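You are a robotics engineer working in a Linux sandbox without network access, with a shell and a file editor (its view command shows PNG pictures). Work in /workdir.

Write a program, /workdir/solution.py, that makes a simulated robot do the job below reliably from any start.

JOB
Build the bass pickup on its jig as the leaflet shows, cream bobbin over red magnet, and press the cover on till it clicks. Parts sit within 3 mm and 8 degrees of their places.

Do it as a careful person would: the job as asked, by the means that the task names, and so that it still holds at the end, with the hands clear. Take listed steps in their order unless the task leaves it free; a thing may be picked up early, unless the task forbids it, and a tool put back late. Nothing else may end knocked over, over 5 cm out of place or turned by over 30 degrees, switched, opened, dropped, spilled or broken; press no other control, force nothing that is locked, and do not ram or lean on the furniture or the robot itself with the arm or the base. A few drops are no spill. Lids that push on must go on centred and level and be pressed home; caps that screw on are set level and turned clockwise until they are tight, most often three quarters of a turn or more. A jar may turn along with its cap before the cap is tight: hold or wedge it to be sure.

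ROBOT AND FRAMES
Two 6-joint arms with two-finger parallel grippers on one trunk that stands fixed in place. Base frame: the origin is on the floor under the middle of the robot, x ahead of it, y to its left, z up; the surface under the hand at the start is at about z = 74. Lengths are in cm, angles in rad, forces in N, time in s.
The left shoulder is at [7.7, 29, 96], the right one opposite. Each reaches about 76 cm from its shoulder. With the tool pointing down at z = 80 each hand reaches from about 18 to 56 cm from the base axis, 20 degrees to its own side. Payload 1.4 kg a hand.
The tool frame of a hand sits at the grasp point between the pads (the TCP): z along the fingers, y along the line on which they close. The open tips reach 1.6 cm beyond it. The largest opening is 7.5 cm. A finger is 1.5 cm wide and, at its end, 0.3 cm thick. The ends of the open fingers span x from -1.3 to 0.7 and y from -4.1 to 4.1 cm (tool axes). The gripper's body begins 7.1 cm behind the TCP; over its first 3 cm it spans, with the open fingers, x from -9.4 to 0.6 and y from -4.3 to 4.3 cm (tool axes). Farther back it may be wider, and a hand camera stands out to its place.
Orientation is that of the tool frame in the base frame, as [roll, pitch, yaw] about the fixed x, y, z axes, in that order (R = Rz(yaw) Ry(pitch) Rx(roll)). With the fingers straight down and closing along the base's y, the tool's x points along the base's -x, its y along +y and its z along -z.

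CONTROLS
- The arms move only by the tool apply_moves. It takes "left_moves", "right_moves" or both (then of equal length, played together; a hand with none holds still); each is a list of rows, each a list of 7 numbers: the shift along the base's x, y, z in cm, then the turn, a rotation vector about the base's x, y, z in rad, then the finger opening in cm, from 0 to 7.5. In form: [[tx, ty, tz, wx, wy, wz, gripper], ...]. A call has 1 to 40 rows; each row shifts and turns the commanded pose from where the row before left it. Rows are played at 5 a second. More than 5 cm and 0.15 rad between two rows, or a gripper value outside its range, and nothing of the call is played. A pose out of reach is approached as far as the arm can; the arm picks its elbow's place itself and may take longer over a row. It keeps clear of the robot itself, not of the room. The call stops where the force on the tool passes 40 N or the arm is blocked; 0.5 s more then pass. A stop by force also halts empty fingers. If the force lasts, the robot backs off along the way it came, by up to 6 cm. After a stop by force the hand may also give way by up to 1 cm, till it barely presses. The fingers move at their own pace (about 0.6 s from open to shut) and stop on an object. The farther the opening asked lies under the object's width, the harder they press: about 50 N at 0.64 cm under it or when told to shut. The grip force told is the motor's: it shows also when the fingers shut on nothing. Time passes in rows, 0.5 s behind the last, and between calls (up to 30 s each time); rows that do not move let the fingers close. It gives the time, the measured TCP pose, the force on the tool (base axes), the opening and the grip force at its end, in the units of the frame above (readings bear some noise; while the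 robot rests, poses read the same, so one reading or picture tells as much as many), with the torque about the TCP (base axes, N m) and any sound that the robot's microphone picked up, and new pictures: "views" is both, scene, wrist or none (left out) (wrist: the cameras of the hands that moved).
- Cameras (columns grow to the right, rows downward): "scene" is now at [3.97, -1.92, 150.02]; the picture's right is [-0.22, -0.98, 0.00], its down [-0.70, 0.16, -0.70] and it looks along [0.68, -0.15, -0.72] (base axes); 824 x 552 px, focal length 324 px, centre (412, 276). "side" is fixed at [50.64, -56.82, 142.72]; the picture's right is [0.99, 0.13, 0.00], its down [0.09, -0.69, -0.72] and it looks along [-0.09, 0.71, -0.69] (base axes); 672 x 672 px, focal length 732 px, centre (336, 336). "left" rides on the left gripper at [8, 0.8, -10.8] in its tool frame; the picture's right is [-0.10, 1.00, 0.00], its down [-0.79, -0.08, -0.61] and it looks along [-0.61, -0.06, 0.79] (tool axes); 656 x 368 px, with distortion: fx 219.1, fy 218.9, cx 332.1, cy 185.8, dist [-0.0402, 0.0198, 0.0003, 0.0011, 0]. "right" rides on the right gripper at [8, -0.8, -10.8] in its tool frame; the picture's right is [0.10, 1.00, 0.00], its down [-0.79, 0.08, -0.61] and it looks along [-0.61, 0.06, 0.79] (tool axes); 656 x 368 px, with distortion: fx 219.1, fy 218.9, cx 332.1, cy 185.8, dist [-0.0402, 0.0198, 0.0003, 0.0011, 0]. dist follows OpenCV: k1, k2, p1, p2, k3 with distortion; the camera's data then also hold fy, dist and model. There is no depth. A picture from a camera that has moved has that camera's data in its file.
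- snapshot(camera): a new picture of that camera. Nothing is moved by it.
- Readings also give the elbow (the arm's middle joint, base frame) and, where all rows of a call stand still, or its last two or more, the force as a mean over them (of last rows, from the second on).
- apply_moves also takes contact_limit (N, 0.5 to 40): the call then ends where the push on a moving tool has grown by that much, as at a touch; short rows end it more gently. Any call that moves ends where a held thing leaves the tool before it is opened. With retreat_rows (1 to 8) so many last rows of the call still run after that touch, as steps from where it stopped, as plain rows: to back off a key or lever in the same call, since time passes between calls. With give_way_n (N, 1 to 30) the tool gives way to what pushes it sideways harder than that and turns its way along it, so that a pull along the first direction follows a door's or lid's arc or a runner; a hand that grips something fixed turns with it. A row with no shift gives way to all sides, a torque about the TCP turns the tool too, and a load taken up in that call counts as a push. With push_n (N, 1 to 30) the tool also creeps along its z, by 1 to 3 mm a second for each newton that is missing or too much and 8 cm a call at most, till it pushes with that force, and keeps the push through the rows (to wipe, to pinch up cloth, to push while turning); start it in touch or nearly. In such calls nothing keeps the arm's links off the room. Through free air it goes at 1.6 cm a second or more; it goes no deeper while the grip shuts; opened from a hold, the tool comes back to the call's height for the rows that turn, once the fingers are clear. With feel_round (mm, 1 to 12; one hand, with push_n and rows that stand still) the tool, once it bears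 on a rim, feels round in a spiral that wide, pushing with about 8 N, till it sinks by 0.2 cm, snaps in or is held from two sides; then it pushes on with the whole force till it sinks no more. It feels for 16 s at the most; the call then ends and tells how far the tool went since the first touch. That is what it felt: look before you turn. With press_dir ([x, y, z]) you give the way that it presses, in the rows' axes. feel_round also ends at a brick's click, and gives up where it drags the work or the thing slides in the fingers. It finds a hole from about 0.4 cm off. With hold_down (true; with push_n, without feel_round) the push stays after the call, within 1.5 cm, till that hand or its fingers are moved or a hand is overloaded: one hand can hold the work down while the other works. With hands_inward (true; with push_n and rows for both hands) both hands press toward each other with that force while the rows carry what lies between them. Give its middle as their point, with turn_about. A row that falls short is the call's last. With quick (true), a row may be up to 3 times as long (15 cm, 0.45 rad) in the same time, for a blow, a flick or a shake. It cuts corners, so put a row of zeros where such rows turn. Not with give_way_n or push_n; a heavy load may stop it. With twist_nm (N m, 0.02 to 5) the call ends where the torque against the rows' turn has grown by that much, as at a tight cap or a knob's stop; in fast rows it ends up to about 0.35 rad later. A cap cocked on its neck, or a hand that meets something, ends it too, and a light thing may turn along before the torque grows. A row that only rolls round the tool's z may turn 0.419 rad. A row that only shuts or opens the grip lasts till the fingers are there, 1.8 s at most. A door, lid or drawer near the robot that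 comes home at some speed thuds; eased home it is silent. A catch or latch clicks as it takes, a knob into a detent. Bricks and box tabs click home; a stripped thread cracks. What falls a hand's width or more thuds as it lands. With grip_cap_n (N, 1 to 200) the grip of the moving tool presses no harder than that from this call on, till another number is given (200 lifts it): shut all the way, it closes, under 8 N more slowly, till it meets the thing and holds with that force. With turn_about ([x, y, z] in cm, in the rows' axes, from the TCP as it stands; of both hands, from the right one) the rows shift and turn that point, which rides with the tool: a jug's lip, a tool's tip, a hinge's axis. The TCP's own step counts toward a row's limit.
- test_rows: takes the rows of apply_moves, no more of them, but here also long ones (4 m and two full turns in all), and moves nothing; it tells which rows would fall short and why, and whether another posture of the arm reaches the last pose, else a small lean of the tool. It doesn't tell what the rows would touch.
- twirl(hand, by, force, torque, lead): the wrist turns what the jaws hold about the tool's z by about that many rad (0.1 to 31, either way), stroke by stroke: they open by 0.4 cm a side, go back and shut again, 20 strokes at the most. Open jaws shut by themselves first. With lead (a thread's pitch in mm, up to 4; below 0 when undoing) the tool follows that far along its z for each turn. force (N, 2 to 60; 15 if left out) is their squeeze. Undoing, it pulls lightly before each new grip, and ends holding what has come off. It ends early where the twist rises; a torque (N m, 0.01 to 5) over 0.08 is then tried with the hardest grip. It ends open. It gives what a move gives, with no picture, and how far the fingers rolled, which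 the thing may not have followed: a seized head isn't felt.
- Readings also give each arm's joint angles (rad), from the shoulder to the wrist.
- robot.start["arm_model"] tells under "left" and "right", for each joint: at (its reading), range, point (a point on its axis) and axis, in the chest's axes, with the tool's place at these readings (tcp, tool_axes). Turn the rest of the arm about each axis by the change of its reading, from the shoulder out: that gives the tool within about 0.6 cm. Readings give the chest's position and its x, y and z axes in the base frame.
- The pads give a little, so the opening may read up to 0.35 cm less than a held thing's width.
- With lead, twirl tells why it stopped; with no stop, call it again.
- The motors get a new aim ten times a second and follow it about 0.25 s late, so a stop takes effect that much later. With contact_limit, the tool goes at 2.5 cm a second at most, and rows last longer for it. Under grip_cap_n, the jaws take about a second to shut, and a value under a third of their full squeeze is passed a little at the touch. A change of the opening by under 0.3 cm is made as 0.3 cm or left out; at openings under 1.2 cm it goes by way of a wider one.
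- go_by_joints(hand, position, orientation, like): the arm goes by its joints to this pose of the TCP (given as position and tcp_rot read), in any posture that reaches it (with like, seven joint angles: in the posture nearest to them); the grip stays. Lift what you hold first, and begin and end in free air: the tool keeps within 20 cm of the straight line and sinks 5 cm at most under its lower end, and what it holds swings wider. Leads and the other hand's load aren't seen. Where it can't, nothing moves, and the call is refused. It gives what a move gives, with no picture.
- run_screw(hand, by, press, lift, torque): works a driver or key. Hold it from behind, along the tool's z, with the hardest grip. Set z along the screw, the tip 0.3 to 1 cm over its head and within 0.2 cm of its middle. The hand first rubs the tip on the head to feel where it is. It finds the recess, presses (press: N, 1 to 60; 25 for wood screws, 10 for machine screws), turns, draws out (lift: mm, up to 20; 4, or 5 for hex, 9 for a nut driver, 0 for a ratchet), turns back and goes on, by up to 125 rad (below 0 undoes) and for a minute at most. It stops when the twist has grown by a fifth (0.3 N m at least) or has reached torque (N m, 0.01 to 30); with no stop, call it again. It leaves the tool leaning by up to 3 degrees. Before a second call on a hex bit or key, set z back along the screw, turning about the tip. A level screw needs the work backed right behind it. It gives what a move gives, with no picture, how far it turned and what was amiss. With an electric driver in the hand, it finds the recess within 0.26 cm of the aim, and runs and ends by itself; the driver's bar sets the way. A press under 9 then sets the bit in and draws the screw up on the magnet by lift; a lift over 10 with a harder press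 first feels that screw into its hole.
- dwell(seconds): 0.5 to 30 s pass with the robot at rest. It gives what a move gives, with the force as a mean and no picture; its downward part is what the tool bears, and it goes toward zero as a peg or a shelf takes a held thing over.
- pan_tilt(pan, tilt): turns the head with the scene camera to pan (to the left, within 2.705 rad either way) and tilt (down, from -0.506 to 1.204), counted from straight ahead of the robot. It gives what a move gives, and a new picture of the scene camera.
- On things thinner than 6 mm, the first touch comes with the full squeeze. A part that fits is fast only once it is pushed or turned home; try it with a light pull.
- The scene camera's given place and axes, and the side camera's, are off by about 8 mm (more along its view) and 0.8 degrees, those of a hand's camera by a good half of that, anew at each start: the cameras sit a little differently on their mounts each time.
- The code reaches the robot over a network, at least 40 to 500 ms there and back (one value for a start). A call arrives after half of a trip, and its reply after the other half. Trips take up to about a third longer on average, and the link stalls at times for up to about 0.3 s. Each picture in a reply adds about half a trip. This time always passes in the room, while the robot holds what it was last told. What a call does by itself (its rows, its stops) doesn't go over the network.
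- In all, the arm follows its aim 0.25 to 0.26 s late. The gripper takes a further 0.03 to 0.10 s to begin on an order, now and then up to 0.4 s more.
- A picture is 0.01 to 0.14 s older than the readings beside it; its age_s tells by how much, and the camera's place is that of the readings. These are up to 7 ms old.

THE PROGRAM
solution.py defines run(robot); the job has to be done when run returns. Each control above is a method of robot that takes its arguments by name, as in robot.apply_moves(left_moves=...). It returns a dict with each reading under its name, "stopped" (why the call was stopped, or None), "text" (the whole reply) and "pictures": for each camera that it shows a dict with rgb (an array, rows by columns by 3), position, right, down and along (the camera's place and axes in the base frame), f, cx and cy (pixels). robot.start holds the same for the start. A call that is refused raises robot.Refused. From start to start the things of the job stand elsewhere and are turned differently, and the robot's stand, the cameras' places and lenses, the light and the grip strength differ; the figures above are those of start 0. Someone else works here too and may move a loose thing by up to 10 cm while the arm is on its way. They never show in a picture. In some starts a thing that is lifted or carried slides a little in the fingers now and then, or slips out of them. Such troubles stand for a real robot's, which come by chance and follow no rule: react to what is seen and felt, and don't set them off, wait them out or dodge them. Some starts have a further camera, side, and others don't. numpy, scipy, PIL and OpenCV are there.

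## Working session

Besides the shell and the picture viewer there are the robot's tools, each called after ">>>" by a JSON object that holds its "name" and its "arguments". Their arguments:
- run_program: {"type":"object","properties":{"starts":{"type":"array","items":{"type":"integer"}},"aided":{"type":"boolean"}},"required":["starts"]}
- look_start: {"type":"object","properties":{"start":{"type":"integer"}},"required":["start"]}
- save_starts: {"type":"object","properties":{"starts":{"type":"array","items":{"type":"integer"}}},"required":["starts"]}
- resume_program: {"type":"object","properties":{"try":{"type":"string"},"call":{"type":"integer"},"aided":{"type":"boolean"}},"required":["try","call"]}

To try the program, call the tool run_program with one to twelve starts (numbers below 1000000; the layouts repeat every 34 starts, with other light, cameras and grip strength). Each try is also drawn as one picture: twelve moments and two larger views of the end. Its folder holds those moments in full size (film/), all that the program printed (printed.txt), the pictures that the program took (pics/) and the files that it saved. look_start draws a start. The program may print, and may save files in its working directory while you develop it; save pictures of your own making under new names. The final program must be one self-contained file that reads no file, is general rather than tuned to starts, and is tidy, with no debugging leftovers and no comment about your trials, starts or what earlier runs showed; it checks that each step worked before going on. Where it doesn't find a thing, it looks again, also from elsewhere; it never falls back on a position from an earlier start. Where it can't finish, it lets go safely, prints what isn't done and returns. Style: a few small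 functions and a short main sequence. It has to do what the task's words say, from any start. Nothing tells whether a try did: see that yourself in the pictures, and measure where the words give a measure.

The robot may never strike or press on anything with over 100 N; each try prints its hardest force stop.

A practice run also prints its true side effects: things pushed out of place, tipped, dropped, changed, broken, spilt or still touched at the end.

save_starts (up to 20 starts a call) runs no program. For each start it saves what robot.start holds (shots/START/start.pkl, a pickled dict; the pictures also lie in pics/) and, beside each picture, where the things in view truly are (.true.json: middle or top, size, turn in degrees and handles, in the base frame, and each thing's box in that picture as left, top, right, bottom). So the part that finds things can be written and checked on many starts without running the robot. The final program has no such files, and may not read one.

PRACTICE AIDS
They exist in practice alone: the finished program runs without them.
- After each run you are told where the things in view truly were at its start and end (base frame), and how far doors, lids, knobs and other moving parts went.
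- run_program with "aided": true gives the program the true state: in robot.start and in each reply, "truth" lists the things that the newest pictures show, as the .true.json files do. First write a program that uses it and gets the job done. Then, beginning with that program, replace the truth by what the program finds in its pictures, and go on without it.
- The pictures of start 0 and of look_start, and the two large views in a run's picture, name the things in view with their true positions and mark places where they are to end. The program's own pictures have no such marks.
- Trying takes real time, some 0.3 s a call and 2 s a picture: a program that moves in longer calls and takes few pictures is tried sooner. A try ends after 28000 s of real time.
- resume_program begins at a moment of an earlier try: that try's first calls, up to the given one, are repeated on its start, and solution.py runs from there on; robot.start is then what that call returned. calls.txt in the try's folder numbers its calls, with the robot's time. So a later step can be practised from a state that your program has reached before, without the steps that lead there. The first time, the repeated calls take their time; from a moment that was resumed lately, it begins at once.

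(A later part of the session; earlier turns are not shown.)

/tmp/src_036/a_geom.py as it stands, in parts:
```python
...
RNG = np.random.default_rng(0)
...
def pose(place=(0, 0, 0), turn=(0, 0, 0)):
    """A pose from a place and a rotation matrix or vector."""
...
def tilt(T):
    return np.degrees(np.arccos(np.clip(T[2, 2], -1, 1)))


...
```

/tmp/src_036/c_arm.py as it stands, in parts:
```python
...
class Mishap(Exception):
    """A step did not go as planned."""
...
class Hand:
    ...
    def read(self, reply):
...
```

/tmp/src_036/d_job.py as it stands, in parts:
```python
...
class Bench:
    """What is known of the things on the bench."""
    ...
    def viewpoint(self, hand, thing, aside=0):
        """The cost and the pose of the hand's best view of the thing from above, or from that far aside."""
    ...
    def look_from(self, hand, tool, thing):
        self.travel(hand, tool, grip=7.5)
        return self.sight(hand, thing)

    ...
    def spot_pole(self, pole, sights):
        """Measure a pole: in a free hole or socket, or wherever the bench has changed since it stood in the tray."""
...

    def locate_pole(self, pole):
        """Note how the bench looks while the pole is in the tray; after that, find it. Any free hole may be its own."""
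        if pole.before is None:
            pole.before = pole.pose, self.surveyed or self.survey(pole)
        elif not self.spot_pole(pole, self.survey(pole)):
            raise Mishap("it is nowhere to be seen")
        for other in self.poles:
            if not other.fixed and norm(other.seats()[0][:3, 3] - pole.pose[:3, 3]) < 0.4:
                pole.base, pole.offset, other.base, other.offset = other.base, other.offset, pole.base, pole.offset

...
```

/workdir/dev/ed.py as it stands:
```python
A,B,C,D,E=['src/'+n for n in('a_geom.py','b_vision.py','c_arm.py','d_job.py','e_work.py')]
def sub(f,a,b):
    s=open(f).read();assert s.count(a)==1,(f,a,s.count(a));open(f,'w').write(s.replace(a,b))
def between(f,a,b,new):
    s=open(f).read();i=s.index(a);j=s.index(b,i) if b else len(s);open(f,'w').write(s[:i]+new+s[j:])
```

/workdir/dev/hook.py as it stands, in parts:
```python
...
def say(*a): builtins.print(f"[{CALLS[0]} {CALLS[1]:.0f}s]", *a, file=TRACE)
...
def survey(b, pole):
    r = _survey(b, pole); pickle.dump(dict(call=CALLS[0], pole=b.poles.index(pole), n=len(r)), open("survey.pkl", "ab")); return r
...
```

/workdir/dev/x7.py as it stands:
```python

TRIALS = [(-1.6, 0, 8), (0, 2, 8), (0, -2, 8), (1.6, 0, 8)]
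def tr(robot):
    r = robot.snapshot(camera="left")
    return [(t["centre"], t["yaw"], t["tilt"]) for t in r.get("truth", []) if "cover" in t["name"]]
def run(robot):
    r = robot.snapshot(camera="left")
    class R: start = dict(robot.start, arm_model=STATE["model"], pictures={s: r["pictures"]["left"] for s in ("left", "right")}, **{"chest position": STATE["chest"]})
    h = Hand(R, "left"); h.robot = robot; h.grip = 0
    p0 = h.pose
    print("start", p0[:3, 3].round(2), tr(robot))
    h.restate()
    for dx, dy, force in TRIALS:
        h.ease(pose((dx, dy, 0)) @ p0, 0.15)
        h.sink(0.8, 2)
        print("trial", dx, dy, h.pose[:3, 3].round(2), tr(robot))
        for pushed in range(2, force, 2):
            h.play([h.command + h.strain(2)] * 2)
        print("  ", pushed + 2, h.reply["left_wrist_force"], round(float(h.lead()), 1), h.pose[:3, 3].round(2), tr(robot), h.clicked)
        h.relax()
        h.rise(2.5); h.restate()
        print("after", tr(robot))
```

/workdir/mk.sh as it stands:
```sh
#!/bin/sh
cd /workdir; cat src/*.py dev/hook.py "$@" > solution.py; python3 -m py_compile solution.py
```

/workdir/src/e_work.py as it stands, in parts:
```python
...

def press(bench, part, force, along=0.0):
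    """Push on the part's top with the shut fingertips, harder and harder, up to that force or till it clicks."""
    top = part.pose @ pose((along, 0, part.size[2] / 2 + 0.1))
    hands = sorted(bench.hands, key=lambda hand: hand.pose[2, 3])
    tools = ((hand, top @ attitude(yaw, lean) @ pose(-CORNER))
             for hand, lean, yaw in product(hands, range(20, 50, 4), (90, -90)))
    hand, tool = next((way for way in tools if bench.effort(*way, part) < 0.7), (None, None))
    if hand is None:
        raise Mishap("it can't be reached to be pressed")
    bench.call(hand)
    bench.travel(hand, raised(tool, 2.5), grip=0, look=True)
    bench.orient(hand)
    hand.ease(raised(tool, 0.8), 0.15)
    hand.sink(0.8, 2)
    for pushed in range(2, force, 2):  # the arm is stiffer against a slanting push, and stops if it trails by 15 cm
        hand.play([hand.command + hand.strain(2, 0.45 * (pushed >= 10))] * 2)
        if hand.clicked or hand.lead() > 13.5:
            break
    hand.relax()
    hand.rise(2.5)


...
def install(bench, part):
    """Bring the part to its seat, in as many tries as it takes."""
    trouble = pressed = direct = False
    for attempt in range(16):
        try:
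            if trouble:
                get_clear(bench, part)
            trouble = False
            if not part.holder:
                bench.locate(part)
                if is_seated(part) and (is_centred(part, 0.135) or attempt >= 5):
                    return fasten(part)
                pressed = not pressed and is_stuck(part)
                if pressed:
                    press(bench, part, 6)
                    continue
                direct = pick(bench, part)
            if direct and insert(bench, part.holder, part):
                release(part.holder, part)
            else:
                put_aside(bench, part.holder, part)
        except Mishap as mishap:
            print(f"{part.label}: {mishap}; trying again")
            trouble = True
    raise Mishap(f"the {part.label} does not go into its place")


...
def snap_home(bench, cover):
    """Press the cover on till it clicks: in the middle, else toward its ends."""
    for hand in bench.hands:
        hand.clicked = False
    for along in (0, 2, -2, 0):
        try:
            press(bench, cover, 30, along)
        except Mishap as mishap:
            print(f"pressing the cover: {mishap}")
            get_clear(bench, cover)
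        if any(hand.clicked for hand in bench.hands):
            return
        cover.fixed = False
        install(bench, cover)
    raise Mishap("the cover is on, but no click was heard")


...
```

```bash
cd /workdir && grep -B6 -m1 "press MISHAP" runs/031_start89/trace.txt | cut -c1-170; sed -n '380,400p' runs/031_start89/calls.txt | tr '\n' ';'; echo; grep -B6 -m1 "press MISHAP" runs/033_start109/trace.txt | cut -c1-170; sed -n '384,405p' runs/033_start109/calls.txt | tr '\n' ';'
sed -i 's/^TRIALS = .*/TRIALS = [(1.6, 0, 4), (-1.6, 0, 4), (0, 3.8, 4), (0, -3.8, 4)]/' dev/x7.py; cat src/*.py dev/state.py dev/x7.py > solution.py
```

```text
[376 949s]   LAND [0.69/230 dh 0.08] 0.09/0.05 0.12/-0.21 0.06/0.05 0.06/0.05 from [-0.07  0.02  2.67] to [-0.11  0.09  0.5   0.27  0.41 -0.14] F0.1
[379 954s]   release [ 0.09 -0.01  0.03] [0.05 0.31 0.04] [0.18 0.23 2.84] sag [ -0.  -2. -16.  11.  -1.   0.]
[381 958s]   l cover 0.46#1(0.46) [0.71/275 dh 0.16] d 0.69/5.3 OFF[ 0.11 -0.02  0.19 -3.27 -2.17 -0.83]
[381 958s]   l cover 0.43#0  d 0.35/4.4 OFF[-0.1   0.1   0.44 -0.15 -0.08  1.51]
[381 958s] install cover True
[399 984s]   ! apply_moves stopped in row 1 (left hand): the arm was blocked (hand on something outside); the commanded pose is now the measured one stopped in row 1 (lef
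[399 984s] press MISHAP stopped in row 1 (left hand): the arm was blocked (hand on something outside); the commanded pose is now the measured one
380 957.4 s apply_moves;381 958.2 s apply_moves;382 961.9 s apply_moves;383 965.1 s apply_moves;384 968.1 s apply_moves;385 970.6 s apply_moves;386 971.6 s apply_moves;387 972.6 s apply_moves;388 973.6 s apply_moves;389 974.6 s apply_moves;390 975.6 s apply_moves;391 976.7 s apply_moves;392 977.7 s apply_moves;393 978.7 s apply_moves;394 979.7 s apply_moves;395 980.8 s apply_moves;396 981.8 s apply_moves;397 982.8 s apply_moves;398 983.8 s apply_moves;399 984.5 s apply_moves;400 986.6 s apply_moves;
[383 966s]   LAND [0.72/222 dh 0.08] 0.09/-0.04 0.14/-0.13 0.12/0.07 0.05/-0.03 from [-0.11  0.1   2.58] to [-0.12  0.11  0.6  -0.1   0.48 -0.11] F1.2
[386 971s]   release [0.03 0.21 0.14] [0.17 0.13 3.01] sag [ -2.  -1. -19.  13.  -1.  -0.]
[388 976s]   l cover 0.50#1(0.49) [0.73/277 dh 0.10] d 0.75/5.7 OFF[ 0.11 -0.02  0.17 -3.34 -1.57 -1.64]
[388 976s]   l cover 0.47#0  d 0.35/4.2 OFF[-0.1   0.05  0.44 -0.11 -0.09  0.57]
[388 976s] install cover True
[404 999s]   ! apply_moves stopped in row 2 (left hand): the arm was blocked (hand on something outside); the commanded pose is now the measured one stopped in row 2 (lef
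[404 999s] press MISHAP stopped in row 2 (left hand): the arm was blocked (hand on something outside); the commanded pose is now the measured one
384 967.8 s apply_moves;385 969.4 s apply_moves;386 971.4 s apply_moves;387 975.3 s apply_moves;388 976.1 s apply_moves;389 979.7 s apply_moves;390 982.9 s apply_moves;391 985.3 s apply_moves;392 986.3 s apply_moves;393 987.3 s apply_moves;394 988.3 s apply_moves;395 989.3 s apply_moves;396 990.3 s apply_moves;397 991.3 s apply_moves;398 992.3 s apply_moves;399 993.3 s apply_moves;400 994.3 s apply_moves;401 995.5 s apply_moves;402 996.5 s apply_moves;403 997.5 s apply_moves;404 998.9 s apply_moves;405 1000.9 s apply_moves;
```

```bash
cd /workdir && sed -i 's/^TRIALS = .*/TRIALS = [(1.6, 0, 4), (-1.6, 0, 4), (1.5, 1.95, 4), (-1.5, -1.95, 4), (-1.5, 1.95, 4), (1.5, -1.95, 4), (0, 3.8, 4), (0, -3.8, 4)]/' dev/x7.py; cat src/*.py dev/state.py dev/x7.py > solution.py
```

```text
(no output)
```

>>> {"name": "resume_program", "arguments": {"try": "031_start89", "call": 384, "aided": true}}

```text
start 89: the program ran to its end; ended at 1091 s after 85 calls; force stops 0; side effects: none; picture: runs/042_start89/film.png
truly, at the start (base frame, cm): brass base plate middle [44.0, 14.2, 76.0], turned -90.0 degrees; red bar magnet middle [49.3, 14.5, 74.3], turned -90.0 degrees; cream bobbin middle [44.5, 1.3, 74.6], turned -77.0 degrees; blue bar magnet middle [55.1, 14.2, 75.2], turned -90.0 degrees; black bobbin middle [34.5, -3.7, 74.6], turned -107.0 degrees; pole piece middle [48.6, -14.1, 75.5], turned -90.0 degrees; pole piece middle [48.6, -17.9, 75.5], turned -90.0 degrees; pole piece middle [52.2, -14.1, 75.5], turned -90.0 degrees; pole piece middle [52.2, -17.9, 75.5], turned -90.0 degrees; pole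 piece middle [55.8, -14.1, 75.5], turned -90.0 degrees; pole piece middle [55.8, -17.9, 75.5], turned -90.0 degrees; pole piece middle [59.4, -14.1, 75.5], turned -81.0 degrees; pole piece middle [59.4, -17.9, 75.5], turned -90.0 degrees; bass pickup cover middle [61.8, 17.6, 75.0], turned -91.0 degrees; thumb nut middle [42.1, 48.1, 89.7], turned -90.0 degrees; valve cage middle [42.1, 38.0, 86.0], turned -90.0 degrees
truly, at the end (base frame, cm): brass base plate middle [53.5, -1.0, 76.8], turned -90.0 degrees; red bar magnet middle [52.4, -1.0, 76.5], turned 90.0 degrees; cream bobbin middle [52.4, -1.0, 77.4], turned -90.0 degrees; blue bar magnet middle [54.7, -1.0, 76.5], turned -90.0 degrees; black bobbin middle [54.6, -1.1, 77.4], turned -90.0 degrees; pole piece middle [54.6, -0.1, 77.7], turned -91.0 degrees; pole piece middle [54.7, 1.9, 77.7], turned -91.0 degrees; pole piece middle [54.6, -4.0, 77.7], turned -91.0 degrees; pole piece middle [54.7, -2.0, 77.7], turned -93.0 degrees; pole piece middle [52.4, -0.1, 77.7], turned -88.0 degrees; pole piece middle [52.4, 1.9, 77.7], turned -89.0 degrees; pole piece middle [52.4, -4.0, 77.7], turned -79.0 degrees; pole piece middle [52.4, -2.0, 77.7], turned -90.0 degrees; bass pickup cover middle [53.5, -1.0, 77.4], turned -91.0 degrees; leaflet middle [78.2, 5.4, 87.3], turned -94.0 degrees; flannel middle [35.5, -53.4, 76.0], its own corners [[31.9, -41.4, 74.2], [35.3, -52.5, 74.1], [46.6, -61.9, 75.8], [30.9, -51.9, 74.2]], 24% lying open
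start [52.9  -1.83 81.57] [([53.5, -1.0, 77.6], -90.0, 4)]
trial 1.6 0 [54.57 -1.74 80.68] [([53.5, -1.0, 77.4], -90.0, 0)]
   4 [0.2, -1.3, 5.9] 3.6 [54.58 -1.76 80.61] [([53.5, -1.0, 77.4], -90.0, 0)] False
after [([53.6, -1.1, 77.4], -90.0, 0)]
trial -1.6 0 [51.33 -1.81 80.67] [([53.6, -1.0, 77.4], -90.0, 0)]
   4 [-2.4, 1.0, 4.0] 3.2 [51.3  -1.8  80.58] [([53.6, -1.0, 77.4], -90.0, 0)] False
after [([53.6, -1.0, 77.4], -90.0, 0)]
trial 1.5 1.95 [54.24  0.18 80.61] [([53.6, -1.0, 77.4], -90.0, 0)]
   4 [0.7, -1.4, 7.1] 3.5 [54.2   0.16 80.55] [([53.6, -1.0, 77.4], -90.0, 0)] False
after [([53.6, -1.0, 77.4], -91.0, 0)]
trial -1.5 -1.95 [51.43 -3.86 80.67] [([53.6, -1.0, 77.4], -91.0, 0)]
   4 [-0.5, 0.6, 4.1] 3.3 [51.39 -3.88 80.59] [([53.6, -1.0, 77.4], -91.0, 0)] False
after [([53.6, -1.0, 77.4], -90.0, 0)]
trial -1.5 1.95 [5.141e+01 7.000e-02 8.064e+01] [([53.6, -1.0, 77.4], -90.0, 0)]
   4 [-0.5, 0.0, 5.5] 3.4 [5.132e+01 5.000e-02 8.057e+01] [([53.6, -1.0, 77.4], -90.0, 0)] False
after [([53.6, -1.0, 77.4], -90.0, 0)]
trial 1.5 -1.95 [54.2  -3.72 80.77] [([53.6, -1.0, 77.4], -89.0, 0)]
   4 [-1.2, 0.2, 3.9] 2.6 [54.13 -3.74 80.67] [([53.6, -1.0, 77.4], -89.0, 0)] False
after [([53.6, -1.0, 77.4], -89.0, 0)]
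trial 0 3.8 [52.93  1.95 80.63] [([53.6, -1.1, 77.4], -90.0, 0)]
   4 [-2.3, 0.4, 5.1] 3.1 [52.86  2.01 80.52] [([53.5, -1.0, 77.5], -90.0, 2)] False
after [([53.6, -1.1, 77.4], -90.0, 0)]
trial 0 -3.8 [52.87 -5.7  80.75] [([53.5, -1.1, 77.5], -90.0, 3)]
   4 [-2.4, 2.6, 3.0] 2.7 [52.78 -5.67 80.63] [([53.5, -1.0, 77.6], -90.0, 3)] False
after [([53.5, -1.0, 77.4], -91.0, 0)]
```

>>> {"name": "resume_program", "arguments": {"try": "033_start109", "call": 390, "aided": true}}

```text
start 109: the program ran to its end; ended at 1091 s after 81 calls; force stops 0; side effects: none; picture: runs/043_start109/film.png
truly, at the start (base frame, cm): brass base plate middle [44.0, 14.2, 76.0], turned -90.0 degrees; red bar magnet middle [51.4, 14.3, 75.2], turned -87.0 degrees; cream bobbin middle [38.0, -3.4, 74.6], turned -103.0 degrees; blue bar magnet middle [54.9, 14.3, 75.2], turned -85.0 degrees; black bobbin middle [43.5, -5.9, 74.6], turned -78.0 degrees; pole piece middle [48.6, -14.1, 75.5], turned -90.0 degrees; pole piece middle [48.6, -17.9, 75.5], turned -90.0 degrees; pole piece middle [52.2, -14.1, 75.5], turned -90.0 degrees; pole piece middle [52.2, -17.9, 75.5], turned -90.0 degrees; pole piece middle [55.8, -14.1, 75.5], turned -90.0 degrees; pole piece middle [55.8, -17.9, 75.5], turned -90.0 degrees; pole piece middle [59.4, -14.1, 75.5], turned -90.0 degrees; pole piece middle [59.4, -17.9, 75.5], turned -90.0 degrees; bass pickup cover middle [62.2, 15.0, 75.0], turned -97.0 degrees; thumb nut middle [42.1, 27.9, 89.7], turned -90.0 degrees; rectifier valve middle [42.1, 32.0, 82.6], turned -90.0 degrees
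truly, at the end (base frame, cm): brass base plate middle [53.5, -1.0, 76.8], turned -90.0 degrees; red bar magnet middle [52.5, -1.1, 76.5], turned 90.0 degrees; cream bobbin middle [52.4, -1.0, 77.4], turned -91.0 degrees; blue bar magnet middle [54.7, -1.0, 76.5], turned 90.0 degrees; black bobbin middle [54.6, -1.1, 77.4], turned -90.0 degrees; pole piece middle [54.6, -0.1, 77.7], turned -87.0 degrees; pole piece middle [54.7, 1.9, 77.7], turned -87.0 degrees; pole piece middle [54.6, -4.0, 77.7], turned -91.0 degrees; pole piece middle [54.6, -2.0, 77.7], turned -92.0 degrees; pole piece middle [52.5, 0.0, 77.7], turned -90.0 degrees; pole piece middle [52.5, 1.9, 77.7], turned -89.0 degrees; pole piece middle [52.4, -3.9, 77.7], turned -91.0 degrees; pole piece middle [52.4, -2.0, 77.7], turned -90.0 degrees; bass pickup cover middle [53.5, -1.0, 77.4], turned -92.0 degrees; leaflet middle [79.6, -4.1, 87.3], turned -84.0 degrees; flannel middle [35.5, -53.4, 76.0], its own corners [[31.9, -41.4, 74.2], [35.3, -52.5, 74.1], [46.6, -61.9, 75.8], [30.9, -51.9, 74.2]], 24% lying open
truly, parts that move: amplifier tone knob turns from -135 (shut) to 135 (open) degrees: -135 at the start, -135 to -135 on the way, -135 at the end
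start [52.91 -2.   81.7 ] [([53.5, -1.0, 77.6], -91.0, 3)]
trial 1.6 0 [54.62 -2.02 81.12] [([53.5, -1.0, 77.6], -91.0, 4)]
   4 [-0.1, 0.0, 3.7] 3.5 [54.58 -2.07 81.06] [([53.5, -1.0, 77.6], -91.0, 4)] False
after [([53.5, -1.0, 77.4], -90.0, 0)]
trial -1.6 0 [51.42 -2.05 80.91] [([53.6, -1.0, 77.4], -90.0, 0)]
   4 [-0.4, 0.0, 5.1] 3.3 [51.39 -2.08 80.82] [([53.6, -1.0, 77.4], -91.0, 0)] False
after [([53.6, -1.0, 77.4], -90.0, 0)]
trial 1.5 1.95 [54.54 -0.11 80.89] [([53.6, -1.0, 77.4], -90.0, 0)]
   4 [-2.5, 0.7, 4.5] 3.4 [54.5  -0.12 80.81] [([53.6, -1.0, 77.4], -90.0, 0)] False
after [([53.6, -1.0, 77.4], -91.0, 0)]
trial -1.5 -1.95 [51.51 -3.97 80.91] [([53.6, -1.0, 77.4], -91.0, 0)]
   4 [-1.8, 1.4, 5.9] 3.4 [51.46 -4.01 80.83] [([53.6, -1.0, 77.4], -91.0, 0)] False
after [([53.6, -1.0, 77.4], -90.0, 0)]
trial -1.5 1.95 [ 5.145e+01 -7.000e-02  8.085e+01] [([53.6, -1.0, 77.4], -90.0, 0)]
   4 [0.3, -1.4, 6.7] 3.2 [ 5.143e+01 -8.000e-02  8.080e+01] [([53.6, -1.0, 77.4], -90.0, 0)] False
after [([53.6, -1.0, 77.4], -91.0, 0)]
trial 1.5 -1.95 [54.32 -3.87 81.29] [([53.6, -1.0, 77.4], -91.0, 0)]
   4 [0.6, -1.4, 1.1] 1.9 [54.22 -3.83 81.01] [([53.5, -1.0, 77.4], -91.0, 0)] False
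after [([53.5, -1.0, 77.4], -91.0, 0)]
trial 0 3.8 [52.98  1.7  80.83] [([53.6, -1.0, 77.4], -91.0, 0)]
   4 [-2.0, -0.2, 6.3] 3.2 [52.95  1.71 80.77] [([53.6, -1.0, 77.4], -91.0, 0)] False
after [([53.6, -1.0, 77.4], -92.0, 0)]
trial 0 -3.8 [52.89 -5.74 81.08] [([53.5, -1.0, 77.4], -91.0, 1)]
   4 [1.8, -1.4, 3.2] 1.6 [52.77 -5.71 81.  ] [([53.5, -1.0, 77.5], -92.0, 2)] False
after [([53.5, -1.0, 77.4], -92.0, 0)]
```

```bash
cd /workdir && cat > /tmp/edit1.py <<'EOF'
exec(open('dev/ed.py').read())
sub(E, '''def press(bench, part, force, along=0.0):
    """Push on the part's top with the shut fingertips, harder and harder, up to that force or till it clicks."""
    top = part.pose @ pose((along, 0, part.size[2] / 2 + 0.1))''',
'''def press(bench, part, force, spot=(0, 0)):
    """Push on the part's top with the shut fingertips, harder and harder, up to that force or till it clicks."""
    top = part.pose @ pose((*spot, part.size[2] / 2 + 0.1))''')
sub(E, '''    """Press the cover on till it clicks: in the middle, else toward its ends."""
    for hand in bench.hands:
        hand.clicked = False
    for along in (0, 2, -2, 0):
        try:
            press(bench, cover, 30, along)
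''', '''    """Level the cover by a light push near each long edge, as it may hang aslant, and press it on till it clicks."""
    for hand in bench.hands:
        hand.clicked = False
    for along in (0, 0, 2, -2, 0):
        try:
            for force, across in (4, 1.5), (4, -1.5), (30, 0):
                press(bench, cover, force, (along, across))
''')
EOF
python3 /tmp/edit1.py && cat runs/036_start209/printed.txt; ls runs/036_start209/pics | wc -l; ls runs/036_start209/pics | grep png | tr '\n' ' ' | cut -c1-6000 | tail -c 3500
```

```text
red magnet: it is not where it was seen; trying again
pole: it is not in the hand; trying again
pole: it is not where it was seen; trying again
pole: it is not where it was seen; trying again
pole: stopped in row 3 (right hand): the held thing left the tool; the commanded pose is now the measured one; trying again
pole: it is nowhere to be seen; trying again
pole: it is nowhere to be seen; trying again
pole: it is nowhere to be seen; trying again
pole: it is nowhere to be seen; trying again
pole: it is nowhere to be seen; trying again
pole: it is nowhere to be seen; trying again
pole: stopped in row 3 (right hand): the held thing left the tool; the commanded pose is now the measured one; trying again
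The pickup is built and its cover has clicked.
514
ide.png 006_scene.png 007_right.png 009_right.png 010_right.png 015_left.png 016_left.png 018_left.png 021_left.png 025_right.png 028_right.png 036_right.png 038_right.png 041_right.png 042_right.png 044_right.png 049_right.png 052_right.png 057_left.png 060_left.png 061_left.png 064_left.png 068_left.png 069_left.png 078_left.png 081_left.png 084_right.png 087_right.png 092_right.png 094_right.png 095_right.png 098_right.png 101_right.png 102_right.png 105_right.png 106_right.png 107_right.png 109_right.png 110_right.png 111_right.png 112_right.png 114_right.png 118_right.png 121_right.png 125_left.png 128_left.png 129_left.png 131_left.png 135_left.png 136_left.png 144_left.png 146_left.png 147_left.png 150_left.png 153_left.png 154_left.png 156_left.png 158_left.png 159_left.png 160_left.png 161_left.png 165_left.png 168_left.png 170_left.png 173_right.png 176_right.png 179_right.png 180_right.png 182_right.png 184_right.png 185_right.png 189_right.png 191_right.png 193_right.png 197_left.png 199_left.png 205_left.png 206_left.png 208_left.png 209_left.png 210_left.png 215_left.png 217_left.png 221_right.png 224_right.png 226_right.png 227_right.png 229_right.png 233_right.png 234_right.png 237_right.png 238_right.png 239_right.png 240_right.png 241_right.png 245_right.png 248_right.png 250_right.png 252_right.png 253_right.png 255_right.png 258_right.png 259_right.png 262_right.png 263_right.png 264_right.png 265_right.png 266_right.png 267_right.png 271_right.png 274_right.png 276_right.png 278_right.png 279_right.png 281_right.png 284_right.png 285_right.png 288_right.png 289_right.png 290_right.png 291_right.png 295_right.png 297_right.png 299_right.png 301_right.png 302_right.png 305_right.png 308_right.png 309_right.png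 311_right.png 312_right.png 313_right.png 317_right.png 320_right.png 322_right.png 324_right.png 325_right.png 327_right.png 330_right.png 331_right.png 333_right.png 334_right.png 336_right.png 340_right.png 342_right.png 344_right.png 346_right.png 347_right.png 349_right.png 352_right.png 353_right.png 356_right.png 357_right.png 358_right.png 359_right.png 360_right.png 364_right.png 366_right.png 368_right.png 370_right.png 371_right.png 374_right.png 378_right.png 382_right.png 384_right.png 386_right.png 387_right.png 389_right.png 392_right.png 394_right.png 395_right.png 399_right.png 401_right.png 403_right.png 404_right.png 406_right.png 410_right.png 414_right.png 416_right.png 418_right.png 420_right.png 422_right.png 424_right.png 426_right.png 428_right.png 431_right.png 433_right.png 435_right.png 437_right.png 439_right.png 441_right.png 443_right.png 445_right.png 447_right.png 449_right.png 452_right.png 454_right.png 456_right.png 457_right.png 459_right.png 462_right.png 463_right.png 465_right.png 466_right.png 467_right.png 468_right.png 469_right.png 471_right.png 472_right.png 473_right.png 474_right.png 478_right.png 480_right.png 482_right.png 483_right.png 485_right.png 491_right.png 493_right.png 501_right.png 503_right.png 505_right.png 507_right.png 508_right.png 511_right.png 514_right.png 515_right.png 518_right.png 519_right.png 523_right.png 525_right.png 527_right.png 529_right.png 530_right.png 532_right.png 536_right.png 537_right.png 539_right.png 540_right.png 541_right.png 543_right.png 547_right.png 549_right.png 551_right.png 553_right.png 557_left.png 558_left.png 560_left.png 563_left.png 564_left.png 566_left.png 567_left.png 568_left.png 574_left.png 575_left.png 
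```

View /workdir/runs/036_start209/film.png

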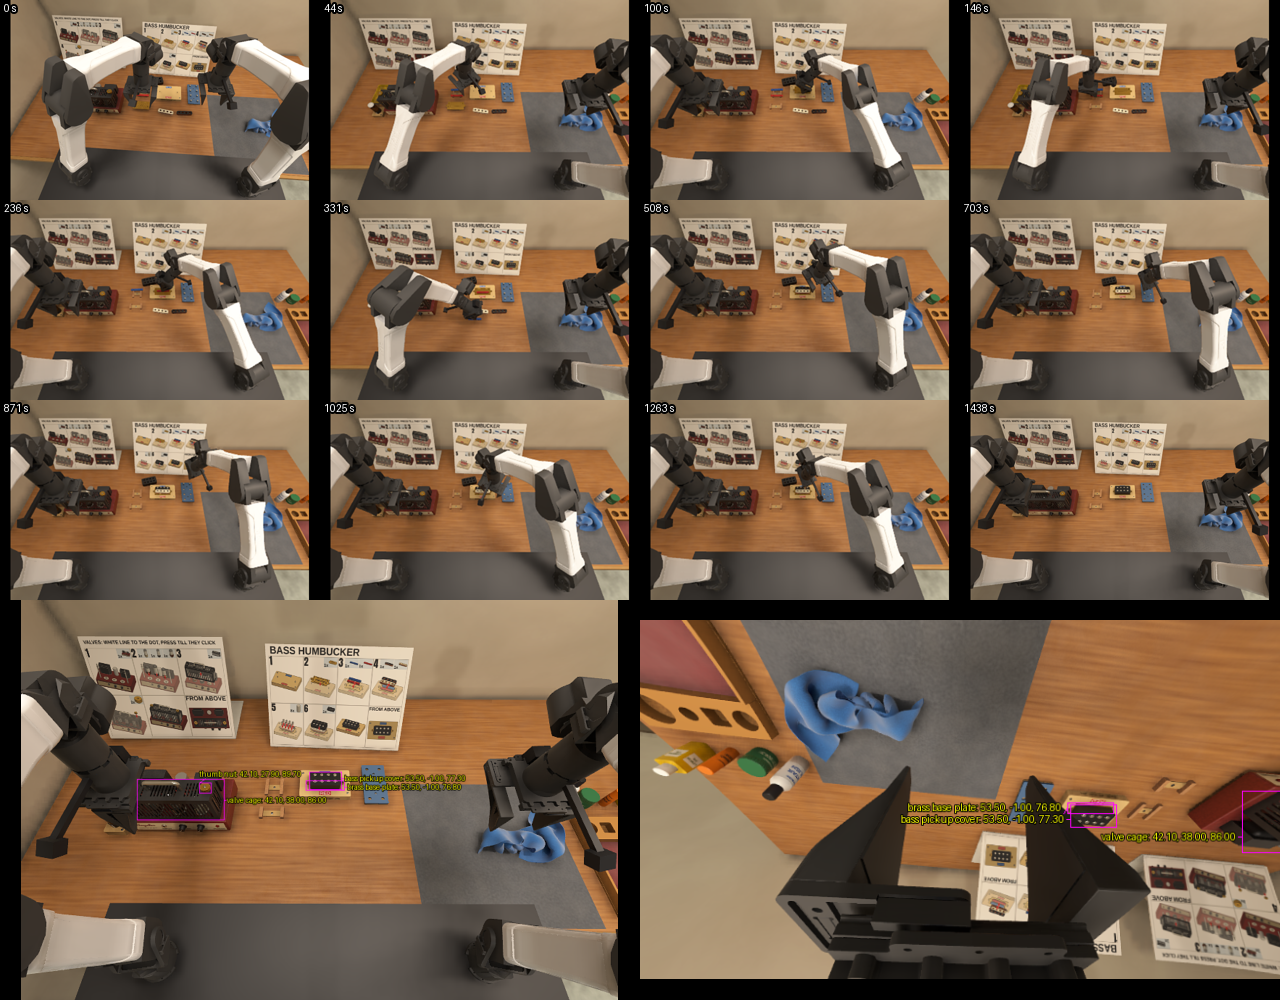

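```bash
cd /workdir && python3 - <<'EOF'
from PIL import Image
ims=[Image.open(f'runs/036_start209/pics/{n}_right.png') for n in (406,410,414,416,418,452)]
W=Image.new('RGB',(656*2,368*3))
for i,im in enumerate(ims): W.paste(im,(656*(i%2),368*(i//2)))
W.save('m0.png')
EOF
```

```text
(no output)
```

View /workdir/m0.png

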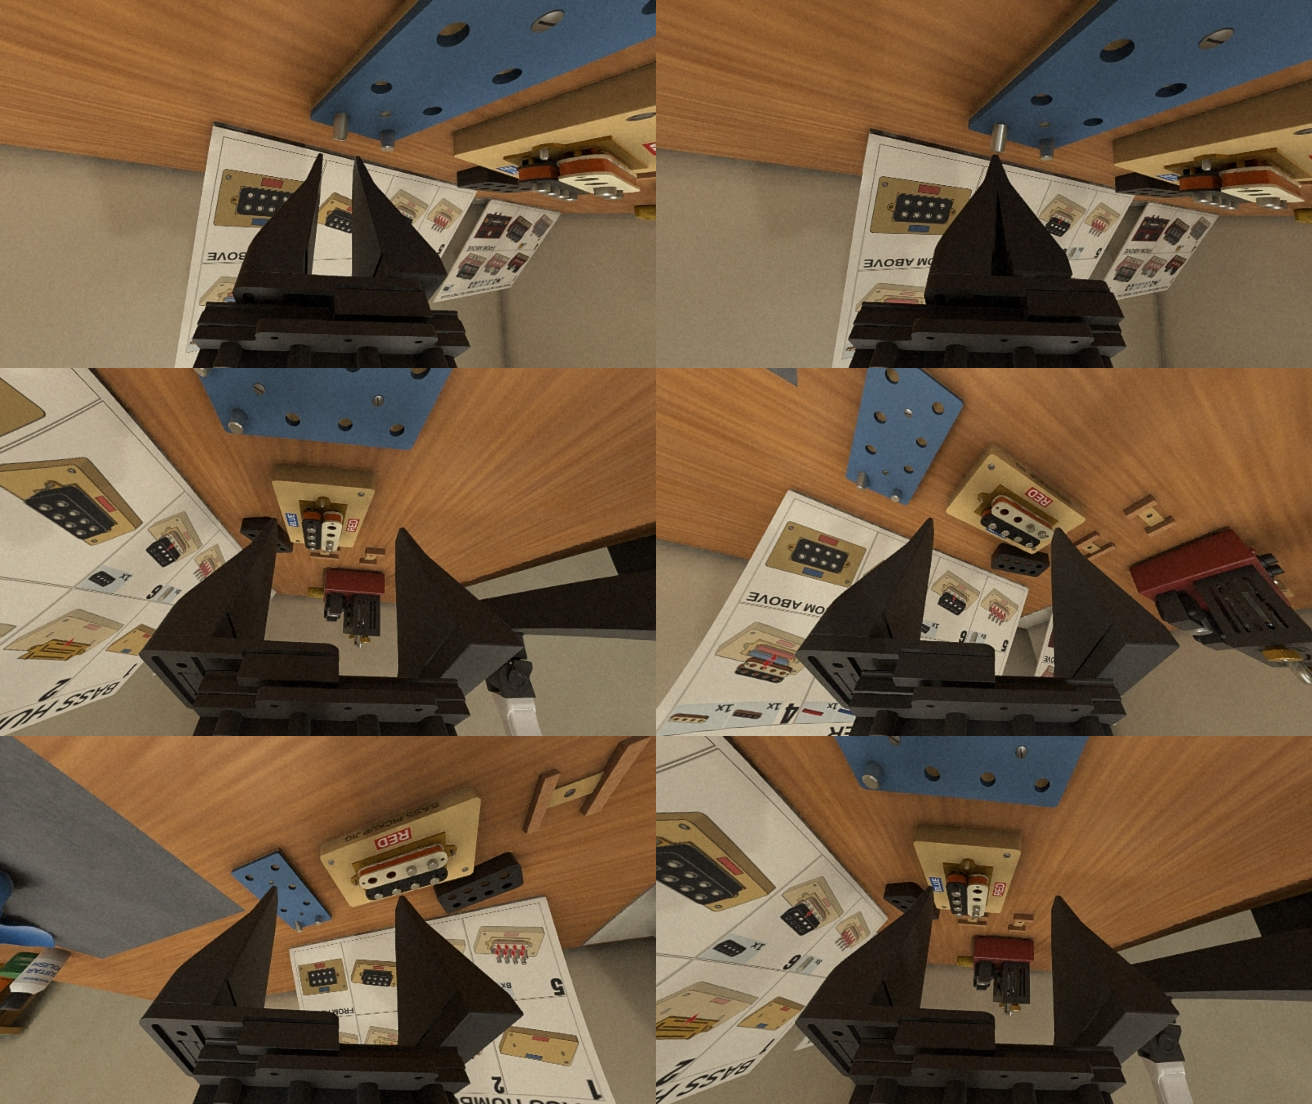

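```bash
cd /workdir && sed -n '/^def measure/,/^def colour_map/p' src/b_vision.py | head -90; sed -n '/^def differences/,$p' src/b_vision.py; cat dev/drop.py
```

```text
def measure(thing, sights, *options):
    """Find the thing's pose. An option is a pose, its covariance, and by how much its match must beat the others'."""
    fits = [fit([(view, visible(thing, frame @ T, hulls), frame.__matmul__) for view, frame, hulls in sights],
                T, cov, hue=HUES.get(thing.name)) for T, cov, _ in options]
    most, power = max(found.seen for found in fits) + 1, 0.2 if thing.kind == "pole" else 0.5
    scores = [found.match * (found.seen / most) ** power - option[2] for found, option in zip(fits, options)]
    best = fits[np.argmax(scores)]
    thing.match, shows = best.match, best.match > FAINT.get(thing.kind, 0.33)
    if shows:
        thing.pose = best.pose
    return shows
def differences(grid, old, new):
    """How well a small patch, in which two lists of like sights differ, fits each point of the grid."""
    total = count = 0
    for pair in zip(old, new):
        (was, shown), (now, seen) = (grid_tints(view, frame, grid, hulls) for view, frame, hulls in pair)
        leeway = 0.2 * cv2.morphologyEx(was, cv2.MORPH_GRADIENT, np.ones((3, 3)))
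        total += np.minimum(norm(np.maximum(abs(now - was) - leeway, 0), axis=-1), 0.3) * (shown & seen)
        count += shown & seen
    narrow, wide = (cv2.GaussianBlur(total / (count + 0.7), (0, 0), radius / CELL) for radius in (0.4, 1.5))
    return narrow - wide


def find(view, camera, thing, middle, reach, hulls=()):
    """The best level pose of a thing by colour and outline, near middle, and its score."""
    rise = 0 if thing.kind in ("magnet", "cover") else thing.size[2] / 2
    grid, alike = colour_map(view, camera, thing.name, middle + rise * UP, reach + 6, hulls)
    away = norm(grid[..., :2] - middle[:2], axis=-1)
    handicap = np.where(away > reach, 9, 0.1 * away / reach)
    half = int(thing.size[0] / 2 / CELL) + 12
    u, v = np.mgrid[-half:half + 1, -half:half + 1] * CELL
    best = (-9, None)
    for yaw in np.arange(0, 180, 3):
        c, s = np.cos(np.radians(yaw)), np.sin(np.radians(yaw))
        beyond = np.maximum(abs(c * u + s * v) - thing.size[0] / 2, abs(c * v - s * u) - thing.size[1] / 2)
        core = np.clip(0.5 - beyond / CELL, 0, 1)
        ring = np.clip(0.5 - (beyond - 0.9) / CELL, 0, 1) - core
        score = cv2.filter2D(alike, -1, core / core.sum() - ring / ring.sum()) - handicap
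        at = np.unravel_index(score.argmax(), score.shape)
        if score[at] > best[0]:
            best = (score[at], level(*grid[at][:2], middle[2], yaw))
    return best[1], best[0]


def trace(view, edges, T):
    """Camera points, pixels and picture normals of edge samples, and which face the camera."""
    points, along = apply(T, edges[:, :3]), edges[:, 3:6] @ T[:3, :3].T
    points = points + edges[:, 12:] * unit(np.cross(along, points))
    pixels = view.project(points)
    run = view.project(points + 0.01 * along) - pixels
    sight = unit(points) @ T[:3, :3]
    facing = np.minimum((edges[:, 6:9] * sight).sum(1), (edges[:, 9:12] * sight).sum(1)) < -0.12
    facing = np.where(edges[:, 12] != 0, norm(np.cross(edges[:, 3:6], sight), axis=1) > 0.4, facing)
    return points, pixels, unit(np.c_[run[:, 1], -run[:, 0]]), facing & (points[:, 2] > 2) & view.inside(pixels)


def silhouette(edges, T):
    """Those of a bar's edges that bound it as seen from the camera."""
    sight = unit(apply(T, edges[:, :3])) @ T[:3, :3]
    bounding = ((edges[:, 6:9] * sight).sum(1) < 0) != ((edges[:, 9:12] * sight).sum(1) < 0)
    return np.c_[edges[:, :6], -sight, -sight, edges[:, 12]][bounding]


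def edge_peaks(view, pixels, normals, radius, hue):
    """Offsets and weights of the four strongest picture edges along each normal; with a hue, of those that bound it."""
    steps = np.arange(-radius - 1.5, radius + 1.6, 0.5)
    path = pixels[:, None] + steps[None, :, None] * normals[:, None]
    side = 0.8 * np.c_[-normals[:, 1], normals[:, 0]][:, None]
    one, two = view.sample(path + side), view.sample(path - side)
    slope = norm((one + two)[:, 2:] - (one + two)[:, :-2], axis=2) / 2
    strength = np.maximum(slope - 0.5 * norm(one - two, axis=2)[:, 1:-1], 0)[:, 1:-1]
    a, b, c = slope[:, :-2], slope[:, 1:-1], slope[:, 2:]
    weight = ((b > a) & (b >= c)) * strength ** 1.5 / (strength ** 1.5 + 40)
    if hue:
        sides = [view.tints(path[:, 2:-2] + s * normals[:, None]) for s in (2, -2)]
        own = [np.clip((tints @ hue[0] - hue[1]) * 3 + 0.5, 0, 1) for tints in sides]
        weight = np.sqrt(weight) * abs(own[0] - own[1])
    offset = steps[2:-2] + 0.25 * np.clip((a - c) / np.minimum(a - 2 * b + c, -1e-6), -1, 1)
    top = np.argsort(-weight, 1)[:, :4]
    return np.take_along_axis(offset, top, 1), np.take_along_axis(weight, top, 1)


def align(slopes, offsets, weights, prior, home, starts, widths):
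    """From many starts, the step that lays most samples on picture edges."""
    steps = starts
    for width in widths:
        near = weights * np.exp(-0.5 * ((offsets - (steps @ slopes.T)[..., None]) / width) ** 2)
        share = near / (near.sum(2, keepdims=True) + 0.25) / (width + 0.15) ** 2
        info = (slopes.T * share.sum(2)[:, None]) @ slopes + prior
        steps = np.linalg.solve(info, ((share * offsets).sum(2) @ slopes + prior @ home)[..., None])[..., 0]
    match = (weights * np.exp(-0.5 * ((offsets - (steps @ slopes.T)[..., None]) / 0.7) ** 2)).max(2)
    best = (match.sum(1) - 0.25 * (((steps - home) @ prior) * (steps - home)).sum(1)).argmax()
    return steps[best], inv(info[best]), match[best]


def linearise(view, edges, place, T):
    """Pixels and normals of the seen edge samples, and how the pixels move with the pose."""
    _, pixels, normals, seen = trace(view, edges, place(T))
    moves = np.stack([trace(view, edges, place(nudge(T, d)))[1] - pixels for d in 1e-5 * np.eye(6)], -1) / 1e-5
    return pixels[seen], normals[seen], moves[seen]


def fit(shots, start, cov, hue=None):
    """Move a pose within its covariance till the edges fit the pictures.

    A shot is a view, the edges that it may show, and the function that takes the pose to the edges' pose
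    before the camera.
    """
    x, spread = np.zeros(6), cov + 1e-9 * np.eye(6)
    prior = inv(spread)
    for scale, tries, widths in ((1, 80, (3, 3, 2, 2, 1.4, 1, 0.8)), (0.35, 30, (1.5, 1.2, 1, 0.8, 0.7)),
                                 (0, 1, (0.9, 0.7, 0.6, 0.5)), (0, 1, (0.6, 0.5, 0.5))):
        starts = scale * RNG.standard_normal((tries, 6)) @ np.linalg.cholesky(spread).T
        starts[0] = 0
        clues = []
        for shot in shots:
            pixels, normals, moves = linearise(*shot, nudge(start, x))
            if len(pixels) >= 8:
                slopes = np.einsum("ni,nid->nd", normals, moves)
                radius = np.clip(2.5 * (starts @ slopes.T).std(), 3, 16)
                clues.append((slopes, *edge_peaks(shot[0], pixels, normals, radius, hue)))
        if not clues:
            return Fit(0.0, 0, start, cov)
        step, result, match = align(*map(np.vstack, zip(*clues)), prior, -x, starts, widths)
        x = x + step
    return Fit(match.mean(), len(match), nudge(start, x), result)


def visible(thing, T, hulls):
    """The edges of a thing, at pose T before the camera, that the hulls do not hide."""
    edges = silhouette(thing.edges, T) if thing.name in HUES else thing.edges
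    return edges[~np.any([hidden(apply(T, edges[:, :3]), hull) for hull in hulls], 0)]


def measure(thing, sights, *options):
    """Find the thing's pose. An option is a pose, its covariance, and by how much its match must beat the others'."""
    fits = [fit([(view, visible(thing, frame @ T, hulls), frame.__matmul__) for view, frame, hulls in sights],
                T, cov, hue=HUES.get(thing.name)) for T, cov, _ in options]
    most, power = max(found.seen for found in fits) + 1, 0.2 if thing.kind == "pole" else 0.5
    scores = [found.match * (found.seen / most) ** power - option[2] for found, option in zip(fits, options)]
    best = fits[np.argmax(scores)]
    thing.match, shows = best.match, best.match > FAINT.get(thing.kind, 0.33)
    if shows:
        thing.pose = best.pose
    return shows
# ---- injected slip-outs
ARM, DR = [None, None], [None]
_pick, _hold = pick, Hand.hold
def hold(H, rows=1, **k):
    _hold(H, rows, **k)
    part = next((t for t in CUR[0].parts if t.holder is H), None) if CUR[0] else None
    if k.get("grip") == 0 and part is not None:
        if DR[0] is None: DR[0] = np.random.default_rng(int(abs(H.zero[0]) * 1e4) + SEED)
        ARM[:] = None, None
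        if DR[0].random() < DROP.get(part.kind, 0) * (0.1 if getattr(part, "dropped", 0) else 1):
            ARM[:] = int(DR[0].uniform(3, 26) if DR[0].random() < 0.8 else DR[0].uniform(26, 70)), H
    elif k.get("grip"): ARM[:] = None, None
Hand.hold = hold
def apply_moves(s, **k):
    f = Spy.__getattr__(s, "apply_moves"); n, H = ARM
    key = H and H.side + "_moves"
    if n is None or key not in k or k[key][0][6] != 0: return f(**k)
    rows = k[key]
    if n >= len(rows): ARM[0] -= len(rows); return f(**k)
    ARM[:] = None, None
    part = next(t for t in CUR[0].parts if t.holder is H); part.dropped = 1
    wide = min(H.opening + 0.7, 7.5)
    rows = (rows[:n] + [r[:6] + [wide] for r in rows[n:n + 2]] + [[0] * 6 + [wide]] * 3 + [[0] * 6 + [0]] * 4)[-40:]
    T = H.chain(H.command)[0]
    for r in rows: T = nudge(T, np.array(r[:6], float))
    o = f(**{key: rows})
    if not o["stopped"]:
        M = pose(o[H.side + "_position"], Rotation.from_euler("xyz", o[H.side + "_tcp_rot"]).as_matrix())
        f(**{key: [[*map(float, gap(T, M)), 0]]})
    say("DROPPED", part.name, n, o[H.side + "_opening"])
    return dict(o, stopped="injected: the held thing left the tool")
Spy.apply_moves = apply_moves
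```

```bash
cd /workdir && cat > /tmp/edit2.py <<'EOF'
exec(open('dev/ed.py').read())
sub(D, '''    def locate_pole(self, pole):
        """Note how the bench looks while the pole is in the tray; after that, find it. Any free hole may be its own."""
        if pole.before is None:
            pole.before = pole.pose, self.surveyed or self.survey(pole)
        elif not self.spot_pole(pole, self.survey(pole)):
            raise Mishap("it is nowhere to be seen")
''', '''    def seek_pole(self, pole):
        """Find a pole in a survey; if it doesn't show, add sights of the place where it was last."""
        hand, sights = self.hands[1], self.survey(pole)
        if self.spot_pole(pole, sights):
            return True
        views = [self.viewpoint(hand, pole, aside) for aside in (0, RNG.uniform(-7, 7))]
        return self.spot_pole(pole, sights + [self.look_from(hand, T, pole) for cost, T in views if cost < np.inf])

    def locate_pole(self, pole):
        """Note how the bench looks while the pole is in the tray; after that, find it. Any free hole may be its own."""
        if pole.before is None:
            pole.before = pole.pose, self.surveyed or self.survey(pole)
        elif not self.seek_pole(pole):
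            raise Mishap("it is nowhere to be seen")
''')
sub(E, "for attempt in range(16):", "for attempt in range(20):")
EOF
python3 /tmp/edit2.py && cat dev/cfg.py; grep -l DROPPED runs/*/trace.txt | tr '\n' ' '; grep -c "nowhere" runs/0[23]*/trace.txt | grep -v ":0"
```

```text
SEED, DROP = 2, dict(plate=0.6, magnet=0.35, bobbin=0.5, cover=0.6)
runs/021_start21/trace.txt runs/021_start4/trace.txt runs/021_start5/trace.txt runs/021_start6/trace.txt runs/022_start40/trace.txt runs/022_start41/trace.txt runs/022_start42/trace.txt runs/022_start43/trace.txt runs/022_start45/trace.txt runs/023_start44/trace.txt runs/023_start46/trace.txt runs/023_start47/trace.txt runs/023_start48/trace.txt runs/023_start49/trace.txt runs/023_start50/trace.txt runs/021_start21/trace.txt:1
runs/021_start6/trace.txt:14
```

```bash
cd /workdir && echo 'SEED, DROP = 5, dict(pole=0.45)' > dev/cfg.py && cat > dev/x8.py <<'EOF'

_spot_pole = Bench.spot_pole
def spot_pole(b, pole, sights):
    before = pole.pose
    r = _spot_pole(b, pole, sights)
    if len(sights) <= 4 and getattr(pole, "dropped", 0) == 1:
        pole.dropped = 2
        say("FIRST", r, round(pole.match, 2), pole.pose[:3, 3], round(tilt(pole.pose)), "last", before[:3, 3]); pole.pose = before
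        return False
    if len(sights) > 4: say("CLOSE", len(sights), r, round(pole.match, 2), pole.pose[:3, 3], round(tilt(pole.pose)))
    return r
Bench.spot_pole = spot_pole
EOF
./mk.sh dev/cfg.py dev/drop.py dev/x8.py
```

```text
(no output)
```

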